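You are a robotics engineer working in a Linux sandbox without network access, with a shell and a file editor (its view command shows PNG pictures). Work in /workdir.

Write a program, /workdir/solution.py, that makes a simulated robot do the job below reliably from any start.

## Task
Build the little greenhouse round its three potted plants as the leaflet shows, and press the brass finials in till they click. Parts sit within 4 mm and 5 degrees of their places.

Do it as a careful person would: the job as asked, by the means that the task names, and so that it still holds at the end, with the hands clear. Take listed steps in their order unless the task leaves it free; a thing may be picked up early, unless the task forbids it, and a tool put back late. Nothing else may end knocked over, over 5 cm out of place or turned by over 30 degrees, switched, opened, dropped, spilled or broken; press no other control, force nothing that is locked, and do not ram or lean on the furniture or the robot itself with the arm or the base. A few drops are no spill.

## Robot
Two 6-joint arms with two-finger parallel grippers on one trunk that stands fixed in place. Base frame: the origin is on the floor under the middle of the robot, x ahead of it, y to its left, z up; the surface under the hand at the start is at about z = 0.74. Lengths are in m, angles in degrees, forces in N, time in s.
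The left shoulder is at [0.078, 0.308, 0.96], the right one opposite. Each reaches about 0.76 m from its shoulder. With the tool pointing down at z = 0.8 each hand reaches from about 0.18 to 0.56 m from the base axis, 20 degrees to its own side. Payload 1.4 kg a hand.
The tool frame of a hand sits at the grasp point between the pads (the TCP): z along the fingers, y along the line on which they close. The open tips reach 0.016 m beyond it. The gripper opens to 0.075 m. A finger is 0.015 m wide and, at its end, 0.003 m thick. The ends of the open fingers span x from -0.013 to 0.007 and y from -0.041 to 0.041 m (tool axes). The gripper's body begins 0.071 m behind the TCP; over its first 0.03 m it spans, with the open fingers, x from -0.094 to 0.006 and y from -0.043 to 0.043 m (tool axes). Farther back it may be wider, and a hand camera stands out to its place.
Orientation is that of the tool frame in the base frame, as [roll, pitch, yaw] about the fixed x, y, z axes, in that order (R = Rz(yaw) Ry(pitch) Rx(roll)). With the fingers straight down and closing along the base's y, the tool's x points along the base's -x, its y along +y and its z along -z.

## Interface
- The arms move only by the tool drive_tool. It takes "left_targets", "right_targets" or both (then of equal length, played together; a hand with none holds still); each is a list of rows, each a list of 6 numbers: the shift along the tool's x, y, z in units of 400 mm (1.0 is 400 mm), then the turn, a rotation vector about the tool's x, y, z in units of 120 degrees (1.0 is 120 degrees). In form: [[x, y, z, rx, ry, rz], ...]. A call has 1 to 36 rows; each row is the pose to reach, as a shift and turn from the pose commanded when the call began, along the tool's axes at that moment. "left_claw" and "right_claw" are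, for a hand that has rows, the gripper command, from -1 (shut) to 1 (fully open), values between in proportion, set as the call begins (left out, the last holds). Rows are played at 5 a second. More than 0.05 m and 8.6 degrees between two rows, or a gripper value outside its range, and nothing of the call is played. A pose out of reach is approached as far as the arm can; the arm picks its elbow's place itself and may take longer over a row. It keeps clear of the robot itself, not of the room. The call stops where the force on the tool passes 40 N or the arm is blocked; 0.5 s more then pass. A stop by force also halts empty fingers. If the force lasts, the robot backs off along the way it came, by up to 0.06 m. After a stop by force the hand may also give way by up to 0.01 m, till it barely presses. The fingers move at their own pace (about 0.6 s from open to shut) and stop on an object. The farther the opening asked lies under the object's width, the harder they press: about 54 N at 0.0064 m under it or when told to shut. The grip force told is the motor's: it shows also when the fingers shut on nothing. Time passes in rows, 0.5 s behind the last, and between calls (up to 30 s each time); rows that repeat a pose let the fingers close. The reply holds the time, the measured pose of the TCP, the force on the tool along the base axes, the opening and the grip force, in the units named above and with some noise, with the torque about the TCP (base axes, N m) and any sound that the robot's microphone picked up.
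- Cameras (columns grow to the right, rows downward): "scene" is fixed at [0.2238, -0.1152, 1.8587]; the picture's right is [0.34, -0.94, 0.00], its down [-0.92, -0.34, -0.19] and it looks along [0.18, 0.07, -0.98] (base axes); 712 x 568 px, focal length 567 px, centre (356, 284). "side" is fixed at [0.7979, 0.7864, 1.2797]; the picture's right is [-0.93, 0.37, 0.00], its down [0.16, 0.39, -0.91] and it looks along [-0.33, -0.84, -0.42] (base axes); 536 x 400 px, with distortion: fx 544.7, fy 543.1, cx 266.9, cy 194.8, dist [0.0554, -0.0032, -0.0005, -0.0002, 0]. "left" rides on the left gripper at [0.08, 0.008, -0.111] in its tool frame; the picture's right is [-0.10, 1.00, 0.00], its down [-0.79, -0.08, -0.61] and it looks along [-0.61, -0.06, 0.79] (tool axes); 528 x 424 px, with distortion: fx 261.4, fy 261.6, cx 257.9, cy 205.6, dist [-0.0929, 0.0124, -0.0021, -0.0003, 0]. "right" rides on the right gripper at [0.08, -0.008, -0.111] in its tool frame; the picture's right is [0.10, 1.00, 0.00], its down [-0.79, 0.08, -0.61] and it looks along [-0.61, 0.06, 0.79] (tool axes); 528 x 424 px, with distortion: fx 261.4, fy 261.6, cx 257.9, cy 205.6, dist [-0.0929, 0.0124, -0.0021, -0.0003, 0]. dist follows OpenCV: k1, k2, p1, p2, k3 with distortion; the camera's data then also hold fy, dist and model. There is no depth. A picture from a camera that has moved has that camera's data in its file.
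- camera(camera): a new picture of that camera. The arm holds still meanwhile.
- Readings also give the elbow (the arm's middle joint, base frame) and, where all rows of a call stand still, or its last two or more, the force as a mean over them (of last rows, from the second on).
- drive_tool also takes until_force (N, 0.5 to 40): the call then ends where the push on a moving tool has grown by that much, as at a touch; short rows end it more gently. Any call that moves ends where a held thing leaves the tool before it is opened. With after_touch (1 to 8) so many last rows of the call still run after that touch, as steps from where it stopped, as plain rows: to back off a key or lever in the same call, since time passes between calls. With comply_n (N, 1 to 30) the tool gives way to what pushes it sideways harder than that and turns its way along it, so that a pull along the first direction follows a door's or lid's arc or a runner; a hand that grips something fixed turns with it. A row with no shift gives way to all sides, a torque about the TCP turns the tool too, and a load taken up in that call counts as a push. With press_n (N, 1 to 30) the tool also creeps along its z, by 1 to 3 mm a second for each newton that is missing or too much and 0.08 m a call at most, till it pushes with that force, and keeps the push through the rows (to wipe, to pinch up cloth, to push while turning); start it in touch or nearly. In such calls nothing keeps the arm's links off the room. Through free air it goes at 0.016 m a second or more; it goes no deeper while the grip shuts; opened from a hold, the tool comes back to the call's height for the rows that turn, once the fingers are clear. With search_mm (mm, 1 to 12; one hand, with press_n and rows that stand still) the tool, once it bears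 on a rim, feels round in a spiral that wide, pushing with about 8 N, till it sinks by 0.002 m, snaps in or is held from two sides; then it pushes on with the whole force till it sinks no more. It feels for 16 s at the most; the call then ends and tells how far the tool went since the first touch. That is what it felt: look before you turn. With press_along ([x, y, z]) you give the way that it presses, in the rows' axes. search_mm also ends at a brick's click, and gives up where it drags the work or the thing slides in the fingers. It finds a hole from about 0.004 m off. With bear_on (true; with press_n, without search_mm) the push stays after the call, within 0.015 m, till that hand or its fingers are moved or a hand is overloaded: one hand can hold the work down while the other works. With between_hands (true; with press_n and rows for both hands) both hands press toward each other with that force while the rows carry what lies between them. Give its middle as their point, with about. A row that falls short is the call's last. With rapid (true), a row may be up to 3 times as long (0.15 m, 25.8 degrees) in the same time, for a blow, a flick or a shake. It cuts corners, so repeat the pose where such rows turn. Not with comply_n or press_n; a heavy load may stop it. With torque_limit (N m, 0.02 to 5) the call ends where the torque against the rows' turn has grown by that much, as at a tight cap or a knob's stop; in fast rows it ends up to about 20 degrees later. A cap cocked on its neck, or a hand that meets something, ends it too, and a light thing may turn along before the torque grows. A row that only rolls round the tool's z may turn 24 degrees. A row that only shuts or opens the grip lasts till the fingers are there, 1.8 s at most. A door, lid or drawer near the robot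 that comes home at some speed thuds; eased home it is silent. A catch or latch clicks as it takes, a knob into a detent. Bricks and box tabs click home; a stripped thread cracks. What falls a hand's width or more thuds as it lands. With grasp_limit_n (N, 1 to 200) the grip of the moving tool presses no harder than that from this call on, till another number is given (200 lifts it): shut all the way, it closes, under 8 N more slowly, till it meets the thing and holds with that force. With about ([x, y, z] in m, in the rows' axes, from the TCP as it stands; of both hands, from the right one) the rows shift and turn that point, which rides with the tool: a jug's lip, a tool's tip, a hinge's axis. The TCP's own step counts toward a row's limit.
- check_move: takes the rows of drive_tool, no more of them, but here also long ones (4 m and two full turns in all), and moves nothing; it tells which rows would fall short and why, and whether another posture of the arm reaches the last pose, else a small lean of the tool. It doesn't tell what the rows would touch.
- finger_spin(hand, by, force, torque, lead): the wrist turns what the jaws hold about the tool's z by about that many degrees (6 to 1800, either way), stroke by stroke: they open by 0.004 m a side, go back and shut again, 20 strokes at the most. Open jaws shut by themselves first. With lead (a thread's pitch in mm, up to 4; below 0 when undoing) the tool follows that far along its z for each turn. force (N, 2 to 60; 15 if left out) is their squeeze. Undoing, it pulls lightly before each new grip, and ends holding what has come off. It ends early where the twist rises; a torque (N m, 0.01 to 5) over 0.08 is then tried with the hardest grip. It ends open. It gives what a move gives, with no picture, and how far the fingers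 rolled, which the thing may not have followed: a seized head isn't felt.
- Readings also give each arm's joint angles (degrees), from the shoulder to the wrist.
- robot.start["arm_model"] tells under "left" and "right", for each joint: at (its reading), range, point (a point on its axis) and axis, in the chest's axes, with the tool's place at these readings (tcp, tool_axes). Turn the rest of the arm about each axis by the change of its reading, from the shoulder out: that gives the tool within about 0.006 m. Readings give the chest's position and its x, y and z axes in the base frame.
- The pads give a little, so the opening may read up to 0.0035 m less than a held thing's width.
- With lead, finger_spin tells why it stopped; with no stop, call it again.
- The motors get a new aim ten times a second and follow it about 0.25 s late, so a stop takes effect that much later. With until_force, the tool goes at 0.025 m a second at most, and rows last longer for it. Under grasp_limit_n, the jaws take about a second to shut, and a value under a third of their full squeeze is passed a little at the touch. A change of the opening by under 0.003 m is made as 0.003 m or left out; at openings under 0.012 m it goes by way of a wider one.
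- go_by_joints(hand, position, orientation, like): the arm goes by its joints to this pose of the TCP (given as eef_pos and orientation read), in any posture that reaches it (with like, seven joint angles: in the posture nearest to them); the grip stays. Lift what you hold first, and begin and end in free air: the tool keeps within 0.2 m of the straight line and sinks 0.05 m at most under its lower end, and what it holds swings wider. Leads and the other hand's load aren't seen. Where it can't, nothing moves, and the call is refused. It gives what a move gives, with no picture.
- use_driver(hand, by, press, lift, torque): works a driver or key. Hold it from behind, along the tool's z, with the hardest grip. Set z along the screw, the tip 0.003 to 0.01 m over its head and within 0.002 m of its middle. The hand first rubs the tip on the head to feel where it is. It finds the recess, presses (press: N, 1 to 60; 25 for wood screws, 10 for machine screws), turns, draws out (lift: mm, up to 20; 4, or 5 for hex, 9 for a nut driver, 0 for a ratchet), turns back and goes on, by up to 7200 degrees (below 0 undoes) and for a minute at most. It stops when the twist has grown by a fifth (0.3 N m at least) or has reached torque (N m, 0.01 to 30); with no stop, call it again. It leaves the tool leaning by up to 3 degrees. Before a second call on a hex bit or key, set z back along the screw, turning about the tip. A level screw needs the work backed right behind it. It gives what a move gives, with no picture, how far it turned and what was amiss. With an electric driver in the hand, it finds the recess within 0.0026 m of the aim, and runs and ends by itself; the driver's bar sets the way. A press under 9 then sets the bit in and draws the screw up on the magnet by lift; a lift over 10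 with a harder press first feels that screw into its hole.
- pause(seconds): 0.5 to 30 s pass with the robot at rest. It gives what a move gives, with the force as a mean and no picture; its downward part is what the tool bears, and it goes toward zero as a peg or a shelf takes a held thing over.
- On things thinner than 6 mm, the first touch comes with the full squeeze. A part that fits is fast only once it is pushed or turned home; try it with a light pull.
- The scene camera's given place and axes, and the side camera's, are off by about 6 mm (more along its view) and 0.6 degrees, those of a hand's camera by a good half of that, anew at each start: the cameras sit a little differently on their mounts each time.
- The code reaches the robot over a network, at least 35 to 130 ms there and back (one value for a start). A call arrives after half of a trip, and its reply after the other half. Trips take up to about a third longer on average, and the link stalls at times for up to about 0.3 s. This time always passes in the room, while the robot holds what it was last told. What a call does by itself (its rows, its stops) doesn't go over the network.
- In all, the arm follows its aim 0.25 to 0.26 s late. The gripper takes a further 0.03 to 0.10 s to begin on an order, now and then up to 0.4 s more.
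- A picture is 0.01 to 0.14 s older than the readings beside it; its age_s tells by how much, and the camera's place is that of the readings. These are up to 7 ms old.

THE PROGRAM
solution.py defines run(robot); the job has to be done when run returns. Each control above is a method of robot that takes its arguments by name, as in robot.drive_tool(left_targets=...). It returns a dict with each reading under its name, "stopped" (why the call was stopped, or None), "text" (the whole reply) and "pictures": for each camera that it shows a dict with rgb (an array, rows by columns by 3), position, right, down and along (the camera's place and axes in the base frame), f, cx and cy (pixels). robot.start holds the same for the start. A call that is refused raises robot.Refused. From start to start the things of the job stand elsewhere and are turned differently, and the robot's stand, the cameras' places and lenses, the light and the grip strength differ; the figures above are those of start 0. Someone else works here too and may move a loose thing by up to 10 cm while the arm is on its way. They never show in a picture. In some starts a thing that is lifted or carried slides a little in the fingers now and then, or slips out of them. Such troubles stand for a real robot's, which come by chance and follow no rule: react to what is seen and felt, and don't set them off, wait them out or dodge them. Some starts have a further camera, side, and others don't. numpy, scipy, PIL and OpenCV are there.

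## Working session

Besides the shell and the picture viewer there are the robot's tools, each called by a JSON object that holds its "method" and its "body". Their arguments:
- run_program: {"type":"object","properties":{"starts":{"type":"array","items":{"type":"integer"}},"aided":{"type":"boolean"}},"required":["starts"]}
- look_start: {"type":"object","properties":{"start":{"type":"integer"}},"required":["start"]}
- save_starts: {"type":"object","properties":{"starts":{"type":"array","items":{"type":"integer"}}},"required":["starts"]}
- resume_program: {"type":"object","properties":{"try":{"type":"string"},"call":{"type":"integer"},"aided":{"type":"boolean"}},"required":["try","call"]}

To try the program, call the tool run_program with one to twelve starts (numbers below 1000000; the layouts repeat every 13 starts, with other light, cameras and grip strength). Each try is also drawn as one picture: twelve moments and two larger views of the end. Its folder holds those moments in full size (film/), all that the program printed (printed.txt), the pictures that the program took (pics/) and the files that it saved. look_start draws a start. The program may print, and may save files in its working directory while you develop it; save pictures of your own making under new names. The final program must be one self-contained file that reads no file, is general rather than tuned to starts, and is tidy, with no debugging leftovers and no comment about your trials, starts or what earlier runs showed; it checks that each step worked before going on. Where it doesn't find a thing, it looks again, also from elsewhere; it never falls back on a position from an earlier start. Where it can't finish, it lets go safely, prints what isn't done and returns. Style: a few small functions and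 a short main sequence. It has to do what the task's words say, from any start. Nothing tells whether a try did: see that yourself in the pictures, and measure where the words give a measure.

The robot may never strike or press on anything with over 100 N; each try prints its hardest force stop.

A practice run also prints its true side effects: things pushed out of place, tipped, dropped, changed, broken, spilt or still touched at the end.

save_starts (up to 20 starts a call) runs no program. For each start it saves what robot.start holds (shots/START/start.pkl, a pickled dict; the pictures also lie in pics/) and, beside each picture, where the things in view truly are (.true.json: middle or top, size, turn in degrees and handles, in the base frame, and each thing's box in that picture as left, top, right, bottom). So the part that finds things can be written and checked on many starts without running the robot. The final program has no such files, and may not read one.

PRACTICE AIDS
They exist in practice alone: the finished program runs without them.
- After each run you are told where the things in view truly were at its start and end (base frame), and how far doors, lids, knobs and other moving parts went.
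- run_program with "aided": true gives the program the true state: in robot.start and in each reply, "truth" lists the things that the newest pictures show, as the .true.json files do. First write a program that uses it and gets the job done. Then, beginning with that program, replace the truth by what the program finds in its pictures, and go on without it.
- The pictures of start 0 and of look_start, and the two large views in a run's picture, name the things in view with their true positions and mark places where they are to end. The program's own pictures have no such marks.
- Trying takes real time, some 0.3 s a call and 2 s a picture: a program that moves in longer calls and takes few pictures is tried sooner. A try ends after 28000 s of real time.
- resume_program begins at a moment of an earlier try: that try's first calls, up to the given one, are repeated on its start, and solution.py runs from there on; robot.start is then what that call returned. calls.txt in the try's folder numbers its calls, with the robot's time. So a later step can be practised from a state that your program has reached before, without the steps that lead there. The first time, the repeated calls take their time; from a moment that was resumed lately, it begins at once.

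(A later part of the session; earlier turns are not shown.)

```bash
cd /workdir && cat src/f_plan.py
```

```text
# ---------------------------------------------------------------- choosing grips

PASSING, PARKING = 5.0, 3.0


class Grips:
    """Tool poses in a part's frame, each with the width between the pads, a cost, and the skew at which it is taken."""

    def __init__(self, poses, widths, costs, skews=None):
        self.poses, self.widths, self.costs = poses, widths, costs
        self.skews = np.zeros(len(poses)) if skews is None else skews

    def __getitem__(self, which):
        which = np.atleast_1d(which)
        return Grips(self.poses[which], self.widths[which], self.costs[which], self.skews[which])

    def __len__(self):
        return len(self.poses)

    def times(self, count):
        return self[np.tile(np.arange(len(self)), count)]

    def turned(self, turns):
        more = self.times(len(turns))
        more.poses = (turns[:, None] @ self.poses).reshape(-1, 4, 4)
        return more

    def skewed(self, skews):
        more = self.times(len(skews))
        more.skews = np.repeat(skews, len(self))
        return more

    def taken(self):
        return self.poses @ pose(PADS, turn(X, self.skews)) @ pose(-PADS)

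    def opening(self):
        return np.minimum(self.widths + 0.018 + 0.0005 * np.abs(self.skews), OPEN)


def grips_of(kind):
    """Every pinch of a kind from all round its closing axis, where the fingers keep off the part."""
    poses, widths, costs = [], [], []
    for (point, axis, width, bite, cost), s in itertools.product(kind.pinches, BOTH):
        ahead = -X if axis[2] else -Z
        R = np.c_[np.cross(s * axis, ahead), s * axis, ahead] @ turn(Y, np.arange(-180, 180, 7.5))
        poses += list(pose(mm(*point), R) @ pose(mm(0, 0, bite - 16)))
        widths, costs = widths + [width / 1000] * len(R), costs + [cost] * len(R)
    grips = Grips(np.array(poses), np.array(widths), np.array(costs))
    balls = hand_balls(grips.poses, grips.widths + 0.008)
    deep = (np.arange(balls.shape[1]) >= 2 * len(FINGER_BALLS))
    part = [Body("part", kind.shape)]
    return grips[(clearance(balls[:, ~deep], part) > 0.002) & (clearance(balls[:, deep], part) > 0.008)]


def overlap(shape, poses):
    """How far back from their tips the fingers lie on a part, for tool poses in its frame."""
    z = np.linspace(16, -34, 26)
    edges = np.array([np.c_[np.interp(-z, -FINGER[:, 0], x), 0 * z, z] for x in FINGER.T[1:3]]).reshape(-1, 3) / 1000
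    on = shape.distance(apply(poses, edges).reshape(-1, 3)).reshape(len(poses), len(edges)) < 0.0005
    return (on * (0.016 - edges[:, 2])).max(1)


def best_few(costs, count):
    order = np.argsort(costs)[:count]
    return order[np.isfinite(costs[order])]


def ease(arm, T, opening, bodies):
    """A cost for each tool pose that grows near the ends of the joints' ranges and near the bodies; infinite beyond."""
    q, costs = arm.ik(T), np.full(len(T), np.inf)
    left = arm.room(q)
    ok = np.flatnonzero(left > 3)
    if len(ok):
        balls, own = arm.balls(q[ok], np.broadcast_to(opening, len(T))[ok])
        gap = 1000 * np.minimum(clearance(balls, bodies, 0.01), own)
        tight = (np.maximum(8 - gap, 0) / 4) ** 2 + 1.5 * np.maximum(2 - gap, 0)
        cramped = (np.maximum(10 - left[ok], 0) / 5) ** 2 + (np.maximum(np.degrees(np.abs(q[ok, 4])) - 45, 0) / 16) ** 2
        skyward = 4 * np.maximum(T[ok, 2, :3] @ arm.eye.local[:3, 2] + 0.3, 0)
        costs[ok] = np.where(gap > -2, tight + cramped + skyward + arm.qualms(T[ok]), np.inf)
    return costs


def ease_along(arm, T, shifts, opening, bodies, costs):
    """The worst ease on a passage, for the poses whose cost so far is finite."""
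    costs, opening = costs.copy(), np.broadcast_to(opening, len(T))
    for shift in shifts:
        ok = np.isfinite(costs)
        costs[ok] = np.maximum(costs[ok], ease(arm, pose(np.broadcast_to(shift, (len(T), 3))[ok]) @ T[ok], opening[ok], bodies))
    return costs


def ease_to_leave(arm, T, opening, bodies, costs, up=Z):
    """The best way for open fingers to come and go: backward, upward or between. Gives costs and ways."""
    ways = [unit(k * up - (1 - k) * T[:, :3, 2] + 1e-6) for k in (0.5, 1, 0)]
    tries = np.array([ease_along(arm, T, [way * STANDOFF * k for k in (1, 0.3, 0.65)], opening, bodies, costs) + 0.05 * i
                      for i, way in enumerate(ways)])
    return tries.min(0), np.array(ways)[tries.argmin(0), np.arange(len(T))]


class Plan:
    """How a part gets to its place: straight from a grip, by way of the other hand, or by way of a new spot on the mat."""

    def __init__(self, shop, part, place, depth):
        self.shop, self.part, self.kind, self.place, self.depth = shop, part, part.kind, place, depth
        self.goals = place @ self.kind.turns
        self.bodies, self.grips, self.memo = shop.standing(but=part), grips_of(part.kind), {}

    def remembered(self, key, work):
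        if key not in self.memo:
            self.memo[key] = work()
        return self.memo[key]

    def placing(self, arm, grips):
        """Cost of setting the part from each grip, with the best (turn of the goal, height of release) for it."""
        choices = list(itertools.product(self.goals, self.kind.drops))
        T = np.concatenate([pose(drop * Z) @ self.shop.base.pose @ goal @ grips.poses for goal, drop in choices])
        drops, opening = np.repeat([drop for _, drop in choices], len(grips)), np.tile(grips.widths, len(choices))
        rises = [(share * (self.depth + 0.015 - drops))[:, None] * Z for share in (1, 0.5, 0.15)]
        crossed = self.name == "finial" and SIDE[arm.hand] * self.place[1, 3] < 0  # the other hand could not hold the ridge
        costs = ease(arm, T, opening + 0.011, self.bodies) + (np.inf if crossed else 0)
        costs = ease_along(arm, T, rises, opening, self.bodies, costs)
        costs = ease_to_leave(arm, T, opening + 0.011, self.bodies + [Body("goal", self.kind.shape, self.shop.base, self.place)], costs)[0]
        ok = np.isfinite(costs)
        q = arm.ik(pose((self.depth - drops[ok])[:, None] * Z) @ T[ok])
        stretch = np.maximum(-28 - np.degrees(q[:, 2]), 0) / 13
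        costs[ok] += 4 * np.abs(jacobian(arm.hand, q)[:, 2, 3:]).sum(1) + stretch ** 2 + 80 * drops[ok] + (1 + T[ok, 2, 2]) / 2
        costs = costs.reshape(len(choices), -1)
        seen = apply(inv(grips.poses @ arm.eye.local), self.kind.feet)
        unseen = np.any(np.abs(seen[..., :2]) > seen[..., 2:] * (0.9, 0.62), -1).mean(1)
        return costs.min(0) + grips.costs + unseen, [choices[i] for i in costs.argmin(0)]

    def picking(self, arm, grips, where):
        """Cost of taking each grip on the part where it lies, and the way to come in."""
        T = pose(0.003 * Z) @ where @ grips.taken()
        bodies = self.bodies + [Body("part", self.kind.shape, None, where)] * (where.ndim == 2)
        askew = np.abs(T[:, 2, 1]) > 0.1 + 0.016 * np.abs(grips.skews)
        costs = np.where(askew, 3 if where.ndim == 2 and np.abs(where[2, :3]).max() < 0.995 else np.inf, 0.0)
        costs = ease_along(arm, T, [0 * Z, 0.03 * Z], grips.opening(), bodies, costs)
        costs, ways = ease_to_leave(arm, T, grips.opening(), bodies, costs)
        twisted = np.isfinite(costs) & (grips.skews != 0)
        if twisted.any():  # skewed fingers twist a pane in its rack, the more so the longer they lie on it
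            skews = np.abs(grips.skews[twisted])
            costs[twisted] += 0.5 + (skews / 20) ** 2 + np.minimum(skews / 10, 1) * (overlap(self.kind.shape, grips.poses[twisted]) / 0.012) ** 2
        return costs, ways

    def worth(self, arm, passes):
        """The grips from which an arm does best, with that many passes allowed, and their costs."""
        def work():
            if passes:
                grips = self.grips[self.shop.random.permutation(len(self.grips))[:90]]
                costs = self.passing(arm, grips, passes)[0] + grips.costs
            else:
                grips, costs = self.grips, self.placing(arm, self.grips)[0]
            best = best_few(costs + self.shop.random.uniform(0, 1.5, len(costs)) * (costs > costs.min()), 36)
            return grips[best], costs[best]
        return self.remembered((arm.hand, passes), work)

    def meetings(self, arm, count):
        """Random poses of a hand in the room in front of the robot, with its joints far from their ends."""
        random = self.shop.random
        R = rot(unit(random.normal(size=(6 * count, 3))) * random.uniform(0, np.pi, (6 * count, 1))) @ turn(Y, 130)
        T = pose(random.uniform((0.25, -0.15, 0.93), (0.5, 0.2, 1.12), (6 * count, 3)), R)
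        return T[arm.room(arm.ik(T)) > 15]

    def passing(self, arm, grips, passes):
        """Cost of going on from each grip by passing the part to the other hand, and that hand's grip."""
        other = self.shop.other(arm)
        takes, values = self.worth(other, passes - 1)
        takes, values = takes.turned(self.kind.turns), np.tile(values, len(self.kind.turns))
        meetings = self.remembered(arm.hand, lambda: self.meetings(arm, 200))
        costs, chosen = np.full(len(grips), np.inf), [None] * len(grips)
        for i in range(len(grips) if len(takes) else 0):
            relative = inv(grips.poses[i]) @ takes.poses
            gaps = clearance(hand_balls(relative, takes.opening()), hand_bodies(grips.widths[i] + 0.014), 0.035)
            totals = np.where(gaps > 0.016, values + PASSING + 100 * (0.035 - gaps), np.inf)
            for k in best_few(totals, 6):
                if np.sum(other.room(other.ik(meetings @ relative[k])) > 10) > 2:
                    costs[i], chosen[i] = totals[k], takes[k]
                    break
        return costs, chosen

    def free_spots(self, attitude):
        """Random poses of the part on the mat, in this attitude, that keep well away from all else."""
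        random, count, shape = self.shop.random, 400, self.kind.shape
        middle = np.c_[random.uniform((-0.19, -0.33), (0.06, 0.33), (count, 2)), np.full(count, ((shape.middle - shape.corners) @ attitude[2]).max())]
        spots = pose(middle, turn(Z, random.uniform(0, 360, count)) @ attitude) @ pose(-shape.middle)
        on_mat = np.all(np.abs(apply(spots, self.kind.balls[:, :3])[..., :2] - mm(-35, 0)) < mm(172, 392), (1, 2))
        spots = self.shop.mat.pose @ spots[on_mat]
        return spots[clearance(carried(pose(0.02 * Z) @ spots, self.kind.balls * (1, 1, 1, 0) + (0, 0, 0, 0.018)), self.bodies) > 0][:60]

    def refuge(self, arm):
        """Where to lay the held part when it can't be built in: at rest if the grip allows, else as low as it goes."""
        leans = [turn(Y, lean) @ self.kind.rests[0] @ T[:3, :3] for lean in range(0, 91, 15) for T in self.kind.turns[::max(1, len(self.kind.turns) // 4)]]
        for spots in (self.free_spots(attitude) for attitude in leans):
            costs = ease(arm, pose(0.003 * Z) @ spots @ inv(self.part.local), self.part.width + 0.011, self.bodies)
            if np.isfinite(costs).any():
                return spots[costs.argmin()]
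        raise Trouble(f"there is no room to lay the {self.name} down")

    def spots(self):
        """Free spots on the mat from which the part can go straight to its place, and their costs."""
        spots = self.free_spots(self.kind.rests[0])
        costs = np.full(len(spots), np.inf)
        for arm in self.shop.arms:
            grips, values = self.worth(arm, 0)
            grips, values = grips.turned(self.kind.turns), np.tile(values, len(self.kind.turns))
            if len(grips) and len(spots):
                picks = self.picking(arm, grips.times(len(spots)), np.repeat(spots, len(grips), 0))[0]
                costs = np.minimum(costs, (picks.reshape(len(spots), -1) + values).min(1))
        best = best_few(costs, 16)
        return spots[best], costs[best]

    def parking(self, arm, grips):
        """Cost of going on from each grip by setting the part down elsewhere, and where."""
        spots, values = self.remembered("spots", self.spots) if self.name in LOOSE else ([], [])
        if not len(spots):
            return np.full(len(grips), np.inf), [None] * len(grips)
        spots, values = (spots[:, None] @ self.kind.turns).reshape(-1, 4, 4), np.repeat(values, len(self.kind.turns))
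        tries = grips.times(len(spots))
        tries.skews[:] = 0
        costs = self.picking(arm, tries, np.repeat(spots, len(grips), 0))[0].reshape(len(spots), -1) + values[:, None]
        return costs.min(0) + PARKING, spots[costs.argmin(0)]

    @property
    def name(self):
        return self.part.name

    def least(self):
        return min(self.worth(arm, 0)[1].min(initial=np.inf) for arm in self.shop.arms)

    def onward(self, arm, grips):
        """For each grip the cheapest way on, as (cost, what to do, how). Dearer ways are worked out only if needed."""
        ways = (("place", 0, lambda: self.placing(arm, grips)), ("park", PARKING, lambda: self.parking(arm, grips)),
                ("pass", PASSING, lambda: self.passing(arm, grips, 1)), ("pass", 2 * PASSING, lambda: self.passing(arm, grips, 2)))
        best = [(np.inf, None, None)] * len(grips)
        for what, least, work in ways:
            if min(b[0] for b in best) > least + self.least() + 1 or not least:
                costs, hows = work()
                best = [(c, what, how) if c < b[0] else b for c, how, b in zip(costs + (what != "place") * grips.costs / 2, hows, best)]
        return best

    def first_grip(self):
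        """The cost of this plan, the part, and the arm, the grip and the way in with which to take the part up."""
        count = len(self.kind.turns) * len(self.kind.skews)
        grips, found = self.grips.turned(self.kind.turns).skewed(self.kind.skews), []
        options = [(arm, *self.picking(arm, grips, self.part.pose)) for arm in self.shop.arms]
        for arm, costs, ways in options:
            totals = costs + np.tile(self.placing(arm, self.grips)[0], count)
            found += [(totals[i], arm, grips[i], ways[i]) for i in best_few(totals, 1)]
        for arm, costs, ways in options:
            some = best_few(costs + grips.costs + self.shop.random.uniform(0, 1.5, len(costs)), 40)
            if len(some) and min([f[0] for f in found], default=np.inf) > self.least() + PARKING + costs.min():
                found += [(costs[i] + on[0], arm, grips[i], ways[i]) for i, on in zip(some, self.onward(arm, grips[some]))]
        cost, *first = min(found, key=lambda f: f[0], default=(np.inf,))
        return cost, self.part, *first
```

View /workdir/start0/pics/000_scene.png

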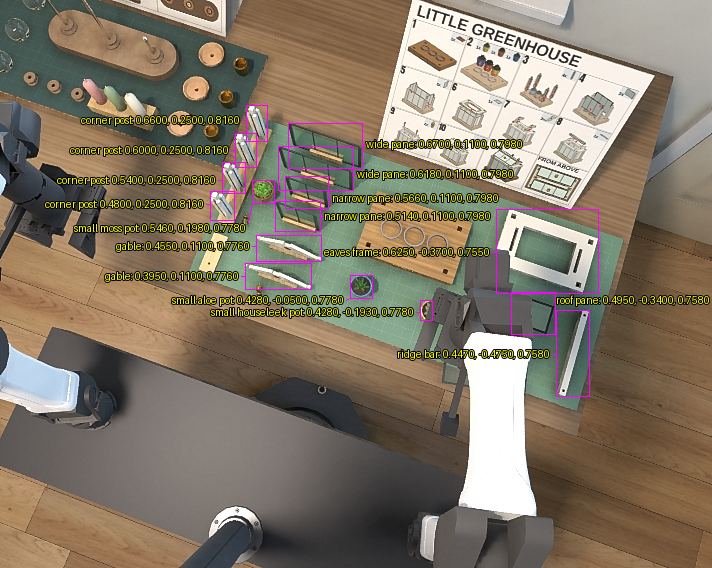

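```bash
cd /workdir && cat src/e_shop.py src/a_kin.py
```

```text
# ---------------------------------------------------------------- the workplace: what is where, looking at it, and getting about in it

STANDOFF = 0.035


class Trouble(Exception):
    """A step did not work as planned; the caller looks again and tries anew."""


def sliding(millimetres):
    """The doubt about the base when it may have slid so far on the mat."""
    return doubt((millimetres, millimetres, 0.02), (0.01, 0.01, 0.5 * millimetres))


class Part(Body):
    def __init__(self, name, parent, local, unsure):
        super().__init__(name, KINDS[name].shape)
        self.kind, self.home, self.width = KINDS[name], None, 0.0
        self.shown = self.due = self.plain = 0.0  # share of its edges in the last look, their number, and the share from overhead
        self.put(parent, local, unsure)

    def middle(self):
        return apply(self.pose, self.shape.middle)[0]

    def feet(self):
        return apply(self.local, self.kind.feet)

    def slip(self, millimetres, degrees):
        """The doubt that comes of sliding between the pads, along a rack, or about on what the part stands on."""
        if self.parent.name == "mat" and self.name not in LOOSE and self.local[2, 2] > 0.98:
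            return doubt(millimetres * np.array([0.15, 1, 0.15]), degrees * np.array([0.15, 0.4, 0.15]))
        square, pivot = (Y, 0 * Z) if self.parent.name == "hand" else (Z, apply(self.local, self.shape.middle)[0])
        carry = adjoint(inv(self.local) @ pose(pivot))
        return carry @ doubt(millimetres * (1 - square), degrees * square) @ carry.T

    def unsettle(self, millimetres, degrees):
        self.doubt = self.doubt + self.slip(millimetres, degrees) + doubt(millimetres / 4, degrees / 4)


class Shop:
    def __init__(self, robot):
        self.robot, self.random = robot, np.random.default_rng(0)
        self.arms = [Arm(self, hand) for hand in HANDS]
        for arm in self.arms:
            arm.read(robot.start)
            arm.lens = View(robot.start["pictures"][arm.hand], arm.eye)
        self.mat, self.trunk = Body("mat", mat_shape()), Body("trunk", TRUNK)
        self.base, self.room = Body("base", base_shape(), self.mat), Body("room", surroundings())
        self.base.doubt, self.stance = sliding(0.5), np.eye(4)
        self.parts, self.mirages, self.leads, self.given_up, self.heard, self.overhead = [], [], [], [], "", None
        self.berths = [(name, self.mat, pose(place)) for name, place in RACKED]

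    def call(self, control, **arguments):
        try:
            reply = getattr(self.robot, control)(**arguments)
        except self.robot.Refused as reason:
            raise Trouble(f"the robot refuses: {reason}") from None
        for arm in self.arms if control != "camera" else ():
            arm.read(reply)
        self.heard += str(reply.get("heard") or "")
        return reply

    def forget(self, part):
        """Give a part up as lost, and note where to look for it first. What is given up twice at one spot is a mirage."""
        self.parts.remove(part)
        self.mirages += [part.middle()] * (part.parent is self.mat)
        self.leads.append(apply(inv(self.mat.pose), part.middle())[0] * (1, 1, 0))
        for arm in self.arms:
            arm.held = None if arm.held is part else arm.held

    def check_holds(self):
        for arm in self.arms:
            if (part := arm.held) and arm.opening < max(part.width - 0.005, 0.0009):
                self.forget(part)
                raise Trouble(f"the {part.name} has slipped out")

    def jolt(self, millimetres):
        """Allow for the base having slid on the mat, and the parts on it having shifted in their play."""
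        self.base.doubt = self.base.doubt + sliding(millimetres)
        for part in self.parts:
            if part.parent is self.base:
                part.doubt = part.doubt + doubt((0.4, 0.4, 0.1), 0.2)

    def other(self, arm):
        return self.arms[arm is self.arms[0]]

    def standing(self, but=None):
        """All that is not carried."""
        return [self.mat, self.base, self.room, self.trunk] + [p for p in self.parts if p.hangs_on(self.mat) and p is not but]

    def obstacles(self, arm):
        other = self.other(arm)
        return self.standing() + other.bodies + [other.held] * bool(other.held)

    def everything(self):
        return [self.mat, self.base, self.room, self.trunk] + self.parts + self.arms[0].bodies + self.arms[1].bodies

    def picture(self, camera):
        return self.call("camera", camera=camera)["pictures"][camera]

    def view(self, arm):
        return View(self.picture(arm.hand), arm.eye)

    def look(self, arms, wanted=None):
        """Take pictures from these hands, and fit the hands and the parts in sight to them. True if the wanted part shows."""
        views, scene = [self.view(arm) for arm in arms], self.everything()
        movers = [arm for arm in self.arms if arm in arms or (wanted and arm.held is wanted)]
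        slopes = [arm.errors.slopes(arm.q, arm.strain) for arm in movers]
        for arm, H in zip(movers, slopes):
            arm.body.doubt = H @ arm.errors.cov @ H.T + doubt(0.1, 0.02)
        loose, built = ([root] + [p for p in self.parts if p.parent is root and p is not wanted] for root in (self.mat, self.base))
        shaken = self.base.doubt[0, 0] > 0.001 ** 2
        for arm, view in zip(arms, views):
            rough_fit(arm.body, outlines([view], loose + built * (not shaken), scene, 8))
        if shaken:
            rough_fit(self.base, outlines(views, built, scene, 6))
        for arm, view in zip(arms, views):
            fine_fit([arm.body] + [self.base] * bool(shaken), outlines([view], loose + built, scene, 8), (5.0, 3.0))
        if shaken:
            refind(self.base, built, views, scene, sliding(6))
        for arm, view in zip(arms, views):
            if support(outlines([view], loose + built, scene, 8)) < 0.25:
                arm.body.local, view.lost = arm.body.expected, True
        if wanted:
            self.make_out(wanted, views, scene)
        for reaches, spacing in (((3.0,), 6), ((2.0, 1.5), 4)):
            lines = outlines([v for v in views if not v.lost], loose + built, scene, 1.5 * spacing)
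            lines += outlines(views, [wanted] * bool(wanted), scene, 0.6 * spacing)
            parts = [p for p in self.parts if any(o.body is p for o in lines)]
            left = fine_fit([arm.body for arm in movers] + parts + [self.base], lines, reaches)
        self.base.put(self.mat, self.base.local, left[-6:, -6:] + sliding(0.1))
        blocks = [left[i:i + 6, i:i + 6] for i in range(0, len(left), 6)]
        for part in self.parts:
            own = [o for o in lines if o.body is part]
            part.shown, part.due = support(own), sum(o.worth.sum() for o in own)
        for part, rest in zip(parts, blocks[len(movers):]):
            part.put(part.parent, *((part.local, rest + doubt(0.2, 0.2)) if part.shown > 0.35 else (part.expected, part.doubt)))
        for arm, H, rest in zip(movers, slopes, blocks):
            arm.errors.learn(H, arm.body.doubt, rest, twist_of(inv(arm.body.expected) @ arm.body.local))
            arm.update()
        return bool(wanted) and wanted.shown > 0.4

    def make_out(self, part, views, scene):
        """Get a part near its pose in the pictures. It may have slid or swung, and one that lies may be the other way round."""
        middle, unsure, tries = apply(part.local, part.shape.middle)[0], part.doubt, []
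        reversible = part.parent is self.mat and part.name in ("finial", "post") and abs(part.local[2, 2]) < 0.5
        starts = [part.local] + [pose(middle, turn(Z, 180)) @ pose(-middle) @ part.local] * int(reversible)
        swung = []
        if part.parent is self.base:
            starts += [pose(drop * Z) @ part.local for drop in part.kind.drops[1:]]
            part.doubt, lines = doubt(0.6, 0.5), outlines(views, [part], scene, 3)
            fine_fit([part], lines, (3.0, 2.0))
            tries.append((support(lines) + 0.15 * (support(lines) > 0.45), starts[0], part.local, part.doubt))
        if part.parent.name == "hand":
            down = -part.parent.pose[2, :3] * (1, 0, 1)
            swung = [pose(way * down, turn(Y, angle)) @ part.local for way in (0, 0.012) for angle in (0, -18, 18, -40, 40)][1:]
        for wide, enough, some in ((0, 1, starts), (1, 0.72, starts), (1, 0.45, swung)):
            for start in some if max([t[0] for t in tries], default=0) <= enough else ():
                part.put(part.parent, start)
                part.doubt = unsure + wide * part.slip(6, 7)
                for unknown in [part.slip(6, 7) + doubt(0.1, 0.1)] * wide + [unsure + doubt(1.0, 0.7)]:
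                    rough_fit(part, outlines(views, [part], scene, 3), unknown)
                for reach in (4.0, 2.5):
                    lines = outlines(views, [part], scene, 3)
                    fine_fit([part], lines, (reach,))
                tries.append((support(lines) - 0.06 * wide - 0.06 * (some is swung), start, part.local, part.doubt))
        _, part.expected, part.local, part.doubt = max(tries, key=lambda t: t[0])

    def insight(self, arm, part, free):
        """What a look from an arm would tell of some bodies, going by the edges near the feet of a held part."""
        feet, H = apply(part.pose, part.kind.feet), 0
        near = [b for b in [self.base] + self.parts if b.shape.distance(apply(inv(b.pose), feet)).min() < 0.04]
        for o in outlines([arm.lens], near, self.everything(), 6):
            J = np.einsum("ni,nij->nj", o.normal, o.motion(free))
            away = norm(apply(o.body.pose, o.points)[:, None] - feet).min(1)
            H = H + J.T @ (J * (o.worth * o.sure / (1 + (away / 0.03) ** 2))[:, None])
        return H

    def blur(self, arm, T, ways):
        """For each set of joint angles of the other arm, the doubt that a look would leave about the feet of a part held at a pose."""
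        part, watcher, blurs = arm.held, self.other(arm), []
        arm.show(arm.ik(T))
        free, feet = [arm.body, part, watcher.body], apply(part.pose, part.kind.feet)
        known = np.linalg.inv(block_diag(doubt(3, 1), part.slip(3, 4) + doubt(1, 1), doubt(3, 1))) + self.insight(arm, part, free)
        J = np.concatenate([shifts(body.pose, feet) for body in free[:2]], 2) * np.array([1, 1, 0.4])[:, None]
        for q in ways:
            watcher.show(q)
            left = np.linalg.inv(known + self.insight(watcher, part, free))[:12, :12]
            blurs.append(np.sqrt(np.einsum("nij,jk,nik->n", J, left, J).mean()))
        for each in self.arms:
            each.show(each.q)
        return np.array(blurs)

    def gaps(self, arm, q, opening, bodies):
        """How far the arm and its load keep from the bodies, at each set of joint angles."""
        balls, own = arm.balls(q, opening)
        if arm.held:
            balls = np.concatenate([balls, carried(arm.frames(q)[-1] @ arm.held.local, arm.held.kind.balls)], -2)
        return np.minimum(clearance(balls, bodies), own + 0.02)

    def kept_upright(self, arm, ways):
        """These ways with more corners, each turned so that the held pot stands upright there."""
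        inner = np.concatenate([np.linspace(ways[:, k], ways[:, k + 1], n + 1, axis=1)[:, 1:] for k, n in enumerate((1, 5, 1))], 1)[:, :-1]
        T = arm.frames(inner)[-1] @ arm.held.local
        inner = arm.ik(pose(T[..., :3, 3], rot(np.cross(T[..., :3, 2], Z)) @ T[..., :3, :3]) @ inv(arm.held.local))
        ways = np.concatenate([ways[:, :1], inner, ways[:, -1:]], 1)
        halfway = arm.frames((ways[:, 1:] + ways[:, :-1]) / 2)[-1] @ arm.held.local
        return ways[np.all(arm.room(inner) > 2, 1) & np.all(halfway[..., 2, 2] > 0.93, 1)]

    def route(self, arm, goal, opening):
        """Corners of a clear way to the goal: straight if possible, else the shortest among some random raised ones."""
        bodies, start = self.obstacles(arm), arm.q
        ends = self.gaps(arm, np.array([start, goal]), opening, bodies)
        upright = arm.held and arm.held.name in POTS and (arm.frames(np.array([start, goal]))[-1] @ arm.held.local)[:, 2, 2].min() > 0.95
        lift = np.array([0, -1, 0.1, 0.9, 0, 0])
        for spread in (0, 0.05, 0.12, 0.2, 0.3, 0.45, 0.15, 0.3):
            count = 80 if spread else 1
            shares = self.random.uniform((0, 0.7), (0.3, 1), (count, 2))[..., None]
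            vias = start + shares * (goal - start) + spread * self.random.normal(size=(count, 2, 6))
            vias += (0.35 + spread) * bool(spread) * self.random.uniform(size=(count, 2, 1)) * lift
            vias = np.clip(vias, np.minimum(LOW + 0.12, np.minimum(start, goal)), np.maximum(HIGH - 0.12, np.maximum(start, goal)))
            ways = np.concatenate([np.broadcast_to(start, (count, 1, 6)), vias, np.broadcast_to(goal, (count, 1, 6))], 1)
            ways = self.kept_upright(arm, ways) if upright else ways
            ways = ways[np.argsort(norm(np.diff(ways, axis=1) * (1, 1, 1, 0.6, 0.5, 0.3)).sum(1))]
            for some in (ways[i:i + 8] for i in range(0, len(ways), 8)):
                counts = [14] + [26 // (ways.shape[1] - 3)] * (ways.shape[1] - 3) + [14]
                q = np.concatenate([np.linspace(some[:, k], some[:, k + 1], n, axis=1) for k, n in enumerate(counts)], 1)
                tips = fk(arm.hand, q)[..., :3, 3]
                gone, ahead = tips - tips[:, :1], tips - tips[:, -1:]
                needed = np.minimum(ends[0] + 0.2 * norm(gone), ends[1] + 0.2 * norm(ahead)) - 0.003
                lowest = np.minimum(tips[:, :1, 2] + 0.5 * norm(gone[..., :2]), tips[:, -1:, 2] + 0.5 * norm(ahead[..., :2])) - 0.01
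                clear = np.all((tips[..., 2] > np.minimum(lowest, MAT_TOP + 0.09)) & (q[..., 1] > min(start[1], goal[1], 0) - 0.2), 1)
                clear[clear] = np.all(self.gaps(arm, q[clear], opening, bodies) >= np.minimum(needed[clear], 0.022), 1) if clear.any() else False
                if clear.any():
                    return some[clear.argmax()]
        return None

    def draw_off(self, arm):
        """Move a hand a little backward or upward, by the way with the most room."""
        T = arm.body.pose
        ways = np.array([unit(k * Z - (1 - k) * T[:3, 2] + 1e-6) for k in (0.5, 0.75, 0.25, 1, 0)])
        q = arm.ik(pose(ways[:, None] * STANDOFF * np.array([0.2, 0.45, 0.7, 1])[:, None]) @ T)
        gaps = self.gaps(arm, q, arm.opening, self.obstacles(arm))
        way = ways[(gaps.min(1) + 0.1 * gaps.mean(1) + 0.002 * np.minimum(arm.room(q).min(1) - 2, 0)).argmax()]
        arm.line(pose(STANDOFF * way) @ T, 0.007)

    def go(self, arm, goal, opening=None, alone=False):
        """Bring an arm to these joint angles, with the other one out of the way if need be."""
        other, width = self.other(arm), max(arm.opening, opening or 0)
        movable = not (alone or other.held)
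        if movable and self.gaps(arm, goal[None], width, other.bodies)[0] < 0.025:
            self.park(other)
        if self.gaps(arm, arm.q[None], width, self.obstacles(arm))[0] < 0.008:
            self.draw_off(arm)
        corners = self.route(arm, goal, width)
        if corners is None and movable:
            self.park(other)
            corners = self.route(arm, goal, width)
        if corners is None:
            self.draw_off(arm)
            corners = self.route(arm, goal, width)
        if corners is None or not arm.travel(corners, opening):
            arm.shunned.append(arm.frames(goal)[-1])
            raise Trouble(f"no clear way for the {arm.hand} arm")

    def resting(self, arm):
        return np.radians([55 * SIDE[arm.hand], 0, -5, 75, 0, 0])

    def park(self, arm):
        if norm(arm.q - self.resting(arm)) > 0.15:
            self.go(arm, self.resting(arm), alone=True)

    def clear_away(self):
        """Park both arms, the one with more room first."""
        for arm in sorted(self.arms, key=lambda a: -SIDE[a.hand] * a.body.pose[1, 3]):
            self.park(arm)

    def watch(self, arm, points, keep_off=(), near=0.2, steep=0.6, judge=None):
        """Bring an arm's camera to where it sees the points best, clear of the given bodies. A judge may add costs of its own."""
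        count, middle = 15000, points.mean(0)
        back = turn(Z, self.random.uniform(0, 360, count)) @ turn(Y, self.random.uniform(5, 80, count)) @ Z
        side = unit(np.cross(Z, back))
        aimed = np.stack([side, np.cross(-back, side), -back], -1) @ turn(Z, self.random.uniform(-180, 180, count)) @ turn(X, -19)
        q = np.vstack([arm.q, arm.ik(pose(middle + back * self.random.uniform(near, near + 0.18, (count, 1)), aimed) @ inv(arm.eye.local))])
        q = q[((arm.room(q) > 6) & (np.abs(q[:, 4]) < 1.1)) | (np.arange(len(q)) == 0)][:1000]
        balls, own = arm.balls(q, 0.0)
        clear = (own > 0.01) & (clearance(balls, self.standing() + list(keep_off), 0.04) > 0.03)
        if not clear.any():
            return False
        q = q[clear]
        tools = arm.frames(q)[-1]
        eyes = tools @ arm.eye.local
        seen = apply(inv(eyes), points)
        framed = (np.abs(seen[..., 0]) < 0.75 * seen[..., 2]) & (np.abs(seen[..., 1] + 0.38 * seen[..., 2]) < 0.32 * seen[..., 2])
        costs = 6 * norm(seen).mean(1) + 4 * (1 - framed.mean(1)) + 0.25 * norm(q - arm.q) + 0.4 * (norm(q - arm.q) > 0) + 2 * arm.qualms(tools)
        costs += 1.5 * (unit(eyes[:, :3, 3] - middle)[:, 2] - steep) ** 2
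        best = np.argsort(costs)[:60]
        for i in best:
            rays = points - eyes[i, :3, 3]
            costs[i] += 4 * np.mean(cast(self.standing() + list(keep_off), eyes[i, :3, 3], unit(rays))[0] < norm(rays) - 0.02)
        best = best[np.argsort(costs[best])[:24]]
        goal = q[best[(costs[best] + (judge(q[best]) if judge else 0)).argmin()]]
        if norm(goal - arm.q) > 0:
            self.go(arm, goal, 0.0)
        return True
"""Builds the little greenhouse: finds the parts, plans grips for both arms, and sets each part under the hand cameras."""
import contextlib
import copy
import itertools
from collections import Counter

import cv2
import numpy as np
from scipy.linalg import block_diag
from scipy.spatial.transform import Rotation

# ---------------------------------------------------------------- poses and arm kinematics

X, Y, Z = np.eye(3)
HANDS = ("left", "right")
SIDE = {"left": 1, "right": -1}
SHOULDER, SHOULDER_OUT, UPPER_ARM, FOREARM = np.array([0.06, 0.3, 0.96]), 0.02, 0.264, (0.245, 0, 0.06)
WRIST, HAND, HAND_OFFSET = 0.074, 0.1663, 0.044
JOINT_AXES = (2, 1, 1, 1, 2, 0)
JOINT_SIGNS = {"left": np.array([-1, 1, 1, 1, 1, -1]), "right": np.array([1, 1, 1, 1, -1, 1])}
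JOINT_ZERO = np.array([0, 0, 90, 0, 90, 0])
LOW, HIGH = np.radians([-148, -88, -64, -88, -88, -118]), np.radians([148, 118, 85, 88, 88, 118])
TOOL_AXES = np.array([[0, 0, 1], [0, 1, 0], [-1, 0, 0.0]])


def rot(v):
    v = np.asarray(v, float)
    return Rotation.from_rotvec(v.reshape(-1, 3)).as_matrix().reshape(v.shape + (3,))


def turn(axis, degrees):
    return rot(np.radians(degrees)[..., None] * np.asarray(axis, float))


def rotvec(T):
    return Rotation.from_matrix(T[..., :3, :3].reshape(-1, 3, 3)).as_rotvec().reshape(T.shape[:-2] + (3,))


def pose(p=(0, 0, 0), R=np.eye(3)):
    p, R = np.asarray(p, float), np.asarray(R, float)
    T = np.zeros(np.broadcast_shapes(p.shape[:-1], R.shape[:-2]) + (4, 4))
    T[..., :3, :3], T[..., :3, 3], T[..., 3, 3] = R, p, 1
    return T


def mm(*values):
    return np.array(values, float) / 1000


def inv(T):
    R = np.swapaxes(T[..., :3, :3], -1, -2)
    return pose(-(R @ T[..., :3, 3:])[..., 0], R)


def apply(T, points):
    """Points (n x 3) carried by a pose or by a stack of poses."""
    return np.asarray(points) @ np.swapaxes(T[..., :3, :3], -1, -2) + T[..., None, :3, 3]


def norm(v):
    return np.linalg.norm(v, axis=-1)


def unit(v):
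    return np.asarray(v, float) / norm(v)[..., None]


def nudge(twist):
    return pose(twist[..., :3], rot(twist[..., 3:]))


def twist_of(T):
    return np.concatenate([T[..., :3, 3], rotvec(T)], -1)


def adjoint(T):
    """Carries a small shift and turn from the axes of a pose to those of its parent."""
    R = T[:3, :3]
    return np.block([[R, np.cross(T[:3, 3], R.T).T], [0 * R, R]])


def shifts(T, points):
    """How points move for a small shift and turn of a pose in its own axes (points x 3 x 6)."""
    by_turn = np.cross(T[:3, :3].T, (points - T[:3, 3])[:, None]).transpose(0, 2, 1)
    return np.concatenate([np.broadcast_to(T[:3, :3], by_turn.shape), by_turn], 2)


def chain(hand, q):
    """Frames of the six links and of the tool, for one set of joint angles or many."""
    shifts = [SHOULDER * (1, SIDE[hand], 1), SHOULDER_OUT * X, UPPER_ARM * Z, FOREARM, WRIST * X, 0 * X]
    T, frames = np.eye(4), []
    for k, (shift, axis) in enumerate(zip(shifts, JOINT_AXES)):
        T = T @ pose(shift, rot(q[..., k, None] * np.eye(3)[axis]))
        frames.append(T)
    return frames + [T @ pose((HAND, 0, -HAND_OFFSET), TOOL_AXES)]


def fk(hand, q):
    return chain(hand, q)[-1]


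def ik(hand, T):
    """Joint angles for one tool pose or many, elbow up. Out of reach, the elbow's angle falls outside its range."""
    R = T[..., :3, :3]
    x, y, z = np.moveaxis(T[..., :3, 3] - HAND * R[..., 2] - HAND_OFFSET * R[..., 0] - SHOULDER * (1, SIDE[hand], 1), -1, 0)
    q1 = np.arctan2(y, x)
    M = turn(Z, -np.degrees(q1)) @ R @ TOOL_AXES.T
    pitch = (np.arctan2(-M[..., 2, 0], M[..., 0, 0]) + np.pi / 2) % (2 * np.pi) - np.pi / 2
    out, up = np.hypot(x, y) - SHOULDER_OUT - WRIST * np.cos(pitch), z + WRIST * np.sin(pitch)
    fore = norm(FOREARM)
    cosine = (out ** 2 + up ** 2 - UPPER_ARM ** 2 - fore ** 2) / (2 * UPPER_ARM * fore)
    bend = np.arccos(np.clip(cosine, -1, 1))
    q2 = np.arctan2(out, up) - np.arctan2(fore * np.sin(bend), UPPER_ARM + fore * np.cos(bend))
    q3 = bend - np.arctan2(FOREARM[0], FOREARM[2])
    return np.stack([q1, q2, q3, pitch - q2 - q3, np.arcsin(np.clip(M[..., 1, 0], -1, 1)), np.arctan2(-M[..., 1, 2], M[..., 1, 1])], -1)


def room(q):
    """Degrees that are left to the nearest end of a joint's range."""
    return np.degrees(np.minimum(q - LOW, HIGH - q).min(-1))


def jacobian(hand, q):
    """Shift and turn of the tool, in base axes, for a turn of each joint."""
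    *links, tool = chain(hand, q)
    axes = np.stack([T[..., :3, axis] for T, axis in zip(links, JOINT_AXES)], -2)
    arms = tool[..., None, :3, 3] - np.stack([T[..., :3, 3] for T in links], -2)
    return np.swapaxes(np.concatenate([np.cross(axes, arms), axes], -1), -1, -2)
```

```bash
cd /workdir && cat dev/x9.py dev/harness.py dev/pl.sh dev/sub.py; ls runs | tail -8
```

```text
arm=shop.arms[0]
def true_pane():
    r=REC.camera(camera='left');t=r['truth'];t=t['things'] if isinstance(t,dict) else t
    return np.array(max([x['centre'] for x in t if x['name']=='wide pane'],key=lambda c:c[0]))*1000
k=int(round(shop.mat.pose[1,3]*20+2.3))
TR={0:[(45,99,12,1),(45,99,25,1),(45,99,200,1),(45,95,12,1),(45,103,25,1),(60,99,25,1),(30,99,25,1)],
    1:[(45,99,12,-1),(45,99,25,-1),(30,99,25,-1),(45,103,25,-1),(60,103,25,1),(45,103,200,1),(45,88,8,1)],
    2:[(45,99,12,1),(45,99,25,1),(45,99,200,1),(45,95,12,1),(45,103,25,1),(60,99,25,1),(45,88,8,1)],
    3:[(30,99,12,1),(30,99,25,1),(30,101,200,1),(15,99,25,1),(15,101,25,-1),(45,95,25,1),(45,95,6,1)]}[k]
for tilt,z,force,flare in TR:
  try:
    part=max(spare(shop,'wide'),key=lambda p:p.local[0,3]);plan=Plan(shop,part,np.eye(4),.1);opts=[]
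    for y in (0,12,24):
        R=turn(X,-float(tilt))@np.c_[np.cross(flare*X,-Z),flare*X,-Z]
        g=Grips((pose(mm(0,y,z),R)@pose(mm(0,0,-8)))[None],np.array([.003]),np.zeros(1)).skewed(np.arange(-36,37,2))
        T=part.pose@g.taken();room_=np.minimum(arm.room(arm.ik(T)),arm.room(arm.ik(pose(.035*Z)@T)))
        opts+=[(abs(g.skews[i]),y,g[i]) for i in np.flatnonzero(room_>9)]
    if not opts: _print('none',tilt,z,flare);continue
    _,y,g=min(opts,key=lambda o:o[:2]);way=unit(Z-(part.pose@g.poses[0])[:3,2])
    shop.go(arm,arm.ik(pose((STANDOFF+.005)*way)@part.pose@g.taken()[0]),g.opening()[0]);shop.look([arm],part)
    reach_round(shop,arm,part,g,way,[arm]);start=arm.body.pose;p0=true_pane();arm.grip(0.,force);arm.play([arm.aim]*3)
    s=f'T t{tilt} z{z} F{force} fl{flare} xz{start[2,0]:.1f} sk{g.skews[0]} y{y} lev{overlap(part.shape,g.poses)[0]*1000:.0f} op{arm.opening*1000:.1f} f{REC.log[-1][3]["left_grasp_force"]:.0f} d{based(start,arm.body.pose)[:3]} p{true_pane()-p0}'
    for h in (4,8,12,17,23,30,38):
        arm.follow(arm.ik(raised(start,h/1000))[None],free=False);p=true_pane()-p0;d=based(start,arm.body.pose)
        s+=f'\n     h{h} hand {d[0]:.0f},{d[1]:.0f},{d[2]:.1f} op{arm.opening*1000:.1f} f{REC.log[-1][3]["left_grasp_force"]:.0f} pane {p}'
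        if p[2]>8.5 or arm.opening<.0015: break
    _print(s,flush=True)
    if arm.opening>.0015: arm.line(start,.004,free=False)
    arm.relax();arm.grip(g.opening()[0]);shop.draw_off(arm);part.unsettle(3,3)
  except Trouble as e: _print('trouble',e)
# ---- development harness
import pickle, time, os, traceback, json
np.set_printoptions(precision=1, suppress=True, linewidth=200)
CFG = json.load(open('/workdir/dev/cfg.json'))
class Rec:
    def __init__(s, robot): s.r, s.n, s.start, s.t, s.log, s.Refused = robot, 0, robot.start, 0, [], robot.Refused
    def __getattr__(s, name):
        def f(**k):
            r = getattr(s.r, name)(**k); s.n += 1; s.t = r.get('time', s.t)
            if name == 'camera': s.last = r
            else: s.log.append((s.n, name, k, {a: b for a, b in r.items() if a != 'pictures'}))
            if r.get('stopped') or r.get('heard'): say('REPLY', name, r.get('stopped'), r.get('heard'))
            return r
        return f
LOG = open('log.txt', 'w') if __name__ not in ('__main__', 'x') else None
def say(*a):
    import re
    s = re.sub(r'np\.(float64|int64)\(([^)]*)\)', r'\2', ' '.join([f'[{REC.n}]'] + [str(x) for x in a])).replace('array', '')
    if LOG: print(s, file=LOG, flush=True)
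    if not s.split('] ', 1)[1].startswith(('  ', 'shove', 'hold_', 'move_', 'take', 'set_', 'hand_', 'DONE', '===', 'peer', 'REPLY drive_tool None snap')): _print(s[:150], flush=True)
_print = print
def print(*a, **k):
    if REC and not k:
        say(*a); e = __import__('sys').exc_info()[1]
        if e is not None and not isinstance(e, Trouble): say('BUG', traceback.format_exc()[-600:]); _print(traceback.format_exc()[-600:])
    else: _print(*a, **k)
def snapshot(shop):
    par = lambda p: 'mat' if p.parent is shop.mat else 'base' if p.parent is shop.base else [a.body for a in shop.arms].index(p.parent)
    return pickle.dumps(dict(stance=shop.stance, n=REC.n if REC else 0, mat=shop.mat.local, base=(shop.base.local, shop.base.doubt), strains=[a.strain for a in shop.arms], over=shop.overhead.local, mirages=shop.mirages, random=shop.random,
        parts=[(p.name, par(p), {k: v for k, v in vars(p).items() if k not in ('parent', 'shape', 'kind')}) for p in shop.parts],
        arms=[(a.errors.mean, a.errors.cov, a.eye.local, a.lag, a.reading, a.aim, a.opening) for a in shop.arms]))
def restore(shop, blob):
    d = pickle.loads(blob); shop.mat.put(None, d['mat']); shop.room.put(None, d['mat']); shop.stance = d.get('stance', np.eye(4)); shop.overhead = Body('scene', None, None, d['over']); shop.mirages = d['mirages']; shop.random = d['random']; shop.parts = []
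    for a, (m, c, e, lag, a.reading, a.aim, a.opening) in zip(shop.arms, d['arms']):
        a.errors.mean[:] = m; a.errors.cov = c; a.eye.put(a.body, e); a.lag = lag; a.held = None; a.update()
    for n, par, v in d['parts']:
        if v['home'] is not None: par = 'base'
        p = Part(n, getattr(shop, par) if par in ('mat', 'base') else shop.arms[par].body, np.eye(4), None); vars(p).update(v); shop.parts.append(p)
        if par not in ('mat', 'base'): shop.arms[par].held = p
    if 'base' in d:
        shop.base.put(shop.mat, *d['base'])
        for a, a.strain in zip(shop.arms, d['strains']): a.update()
    return d['n']
def overlay(view, bodies, scene, s=2):
    im = cv2.resize(np.clip(view.raw[..., ::-1], 0, 255).astype(np.uint8), None, fx=s, fy=s, interpolation=cv2.INTER_CUBIC)
    for o in outlines([view], bodies, scene, 4):
        for u in o.pixels(): cv2.circle(im, tuple(((u + .5) * s * 16 - 8).astype(int)), 4 * s, (255, 0, 255), -1, cv2.LINE_AA, 4)
    return im
U = np.array([1000] * 3 + [57.3] * 3)
def based(T0, T1): return np.r_[T1[:3, 3] - T0[:3, 3], rotvec(T1 @ inv(T0))] * U
REC = None
def instrument():
    look0, view0 = Shop.look, Shop.view
    def view(self, arm):
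        v = view0(self, arm); v.pic = REC.last['pictures'][arm.hand]; v.raw = v.pic['rgb']; self.views.append(v); return v
    def look(self, arms, wanted=None):
        self.views = []; blob = snapshot(self); A = [a.body.pose for a in arms]; P = wanted.local if wanted else None; B = self.base.local
        ok = look0(self, arms, wanted); sc = self.everything()
        say('  look', *[f'{a.hand[0]}{"LOST" * v.lost} {based(T, a.body.pose)}' for a, T, v in zip(arms, A, self.views)], f'{wanted.name} {wanted.shown:.2f} {twist_of(inv(P) @ wanted.local) * U} sd {np.sqrt(np.diag(wanted.doubt)) * U}' if wanted else '', *(['BASE', twist_of(self.base.local)[[0, 1, 5]] * U[[0, 1, 5]]] if norm(based(B, self.base.local)) > 0.5 else []))
        if CFG.get('pics', 1):
            pickle.dump((blob, [a.hand for a in arms], self.parts.index(wanted) if wanted else None, [{**v.pic, 'rgb': cv2.imencode('.png', v.raw)[1]} for v in self.views]), open(f'look{REC.n:04d}.pkl', 'wb'))
            cv2.imwrite(f'look{REC.n:04d}.jpg', np.hstack([overlay(v, [self.mat, self.base] + self.parts, sc)[:600] for v in self.views]))
        return ok
    Shop.look, Shop.view = look, view
    def wrap(name, note):
        f0 = globals()[name]
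        def f(*a, **k):
            if note and note(*a): say(name, note(*a))
            return f0(*a, **k)
        globals()[name] = f
    tilt = lambda T: np.degrees(np.arccos(np.clip(-T[2, 2], -1, 1))).round()
    wrap('take', lambda shop, part, arm, grip, way: (part.name, arm.hand, 'at', part.local[:3, 3] * 1000, 'tilt', tilt(part.pose @ grip.poses[0]), 'skew', grip.skews[0], grip.poses[0, :3, 3] * 1000))
    wrap('set_in_place', lambda shop, arm, depth, goal, drop: (arm.hand, 'opening', round(arm.opening * 1000, 1), 'tilt', tilt(goal @ inv(arm.held.local)), 'drop', drop))
    wrap('hand_over', lambda shop, arm, plan, grip: arm.hand); wrap('set_down', lambda shop, arm, spot: (arm.hand, spot[:3, 3] * 1000))
    wrap('peer', lambda shop, spot: (missing(shop), spot[:2] * 1000) if missing(shop) else None)
    wrap('shove', lambda shop, spot, inward, way, length: (spot * 1000, way, round(length * 1000), 'from', twist_of(shop.base.local)[[0, 1, 5]] * U[[0, 1, 5]]))
    wrap('hold_down', lambda shop, arm, tool, depth: arm.hand); wrap('move_base', lambda shop, stance: (twist_of(stance)[[0, 1, 5]] * U[[0, 1, 5]],))
    line0 = Arm.line
    def line(arm, T, pace=0.01, free=True, torques=0.0):
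        B = arm.body.pose; ok = line0(arm, T, pace, free, torques)
        if np.any(torques): say('  stroke', arm.hand[0], based(B, arm.body.pose), 'left', based(arm.body.pose, T)[:3], 'F', arm.force)
        return ok
    Arm.line = line
    refind0 = refind
    def refind1(body, *a):
        B = body.local; refind0(body, *a)
        if body.local is not B: say('  refind', body.name, based(B, body.local))
    globals()['refind'] = refind1
    search0, blur0, stock0 = search, Shop.blur, take_stock
    def search1(shop, view, least):
        blob = snapshot(shop); names = missing(shop); F = search0(shop, view, least)
        if names:
            say('  search', view.eye.name, names, [(p.name, round(float(m), 2), (p.local[:3, 3] * 1000).round().tolist()) for m, p in F])
            pic = list(REC.last['pictures'].values())[0]; pickle.dump((blob, view.eye.name, {**pic, 'rgb': cv2.imencode('.png', pic['rgb'])[1]}), open(f'search{REC.n:04d}.pkl', 'wb'))
        return F
    def blur(shop, *a):
        t = time.process_time(); b = blur0(shop, *a); say('  blur', (np.sort(b)[[0, len(b) // 2, -1]] * 1000).round(2).tolist(), '%.1fs' % (time.process_time() - t)); return b
    def stock(shop, name):
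        stock0(shop, name); say('  stock', ' '.join('%s %.2f' % (p.name[:2], p.plain) for p in shop.parts if p.home is None and p.name in LOOSE))
    globals().update(search=search1, take_stock=stock); Shop.blur = blur
    sink0, settle0 = sink, Arm.settle
    def sink1(arm, T, feet, *a, **k):
        n = REC.n; ok = sink0(arm, T, feet, *a, **k); say('  sink', ok, REC.n - n, (arm.misses(T, feet)[[0, -1][:len(feet)]] * 1000).round(1).tolist(), 'F', arm.force); return ok
    def settle1(arm, T, feet, *a):
        n = REC.n; ok = settle0(arm, T, feet, *a); say('  settle', ok, REC.n - n, (arm.misses(T, feet).mean(0) * 1000), based(arm.body.pose, T)[3:], 'n %.1f' % worst(arm.amiss(T, feet, a[0])[0]), 'bend %.0f' % (np.degrees(arm.q[2]) + 76)); return ok
    dip0, push0 = Arm.dip, Arm.push
    def dip(arm, d):
        T = arm.body.pose; ok = dip0(arm, d); say('  dip %.1f' % (d * 1000), based(T, arm.body.pose)[:3], 'F', arm.force); return ok
    def push(arm, f, *a):
        T = arm.body.pose; ok = push0(arm, f, *a); say('  push', f, based(T, arm.body.pose), 'F', arm.force, 'op %.1f' % (arm.opening * 1000)); return ok
    Arm.dip, Arm.push = dip, push; globals().update(settle0=settle0, dip0=dip0)
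    globals()['sink'] = sink1; Arm.settle = settle1
def run(robot):
    global REC
    REC = Rec(robot); instrument(); shop = Shop(REC); shop.views = []; t0 = time.time()
    try:
        if robot.start['time'] > 0:
            import glob
            ds = [(f, pickle.load(open(f, 'rb'))) for f in sorted(glob.glob('/workdir/runs/*/step*.pkl'), reverse=True)]
            f, d = min(ds, key=lambda x: round(sum(norm(r[4] - a.reading) for r, a in zip(x[1]['arms'], shop.arms)), 2))
            print('resume', f); REC.n = restore(shop, pickle.dumps(d))
        else:
            survey(shop)
            for a in shop.arms: say('  ', a.hand, 'offsets', np.degrees(a.errors.offset(a.reading)), 'stand', a.errors.mean[:6] * U, 'lag', np.degrees(a.lag).ravel())
        first = sum(p.home is not None for p in shop.parts)
        if CFG.get('extra'): globals().update(locals()); exec(open(CFG['extra']).read(), globals()); return
        for i, (name, place, depth) in list(enumerate(STEPS))[first:CFG.get('until', 99)]:
            open(f'step{i:02d}_{REC.n}.pkl', 'wb').write(snapshot(shop)); say(f'=== {i} {name} t={REC.t:.0f} real={time.time() - t0:.0f}')
            if not fit(shop, name, place, depth / 1000): say('FAILED'); break
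            p = [p for p in shop.parts if p.home is not None and norm(p.home[:3, 3] - place[:3, 3]) < 1e-4][0]; say('DONE', name, based(p.home, p.local))
        else: open(f'step{i + 1:02d}_{REC.n}.pkl', 'wb').write(snapshot(shop))
        stand_down(shop)
    except Exception: traceback.print_exc(file=__import__('sys').stdout)
    finally: say('END', sum(p.home is not None for p in shop.parts), f't={REC.t:.0f} real={time.time() - t0:.0f}'); pickle.dump(REC.log, open('log.pkl', 'wb'))
#!/bin/bash
# compact log: pl.sh RUN FROM TO
awk -v a=$2 -v b=$3 '{ if (match($0,/^\[[0-9]+\]/)) n=substr($0,2,RLENGTH-2)+0; if (n>=a && n<=b) print }' /workdir/runs/$1*/log.txt | sed -E 's/np\.(float64|int64)\(([^)]*)\)/\2/g; s/array//g; s/ +/ /g; s/\[ /[/g; s/ \]/]/g; s/-0\. /0 /g; s/0\. /0 /g; s/-?0\.\]/0]/g; s/ sd \[.*\]( BASE|$)/\1/; s/(look [lr]) \[([^ ]+ [^ ]+ [^ ]+) [^]]*\]/\1 [\2]/; s/\] ([lr]) \[([^ ]+ [^ ]+ [^ ]+) [^]]*\]/] \1 [\2]/' | cut -c1-200
def sub(p,*pairs):
    s=open(p).read()
    for a,b in zip(pairs[::2],pairs[1::2]):
        assert a in s,(p,a)
        s=s.replace(a,b)
    open(p,'w').write(s)
def between(p,a,b,new):
    s=open(p).read(); i=s.index(a); j=s.index(b,i) if b else len(s)
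    open(p,'w').write(s[:i]+new+s[j:])
032_start39
032_start42
032_start47
032_start51
033_start0
033_start3
033_start51
033_start7
```

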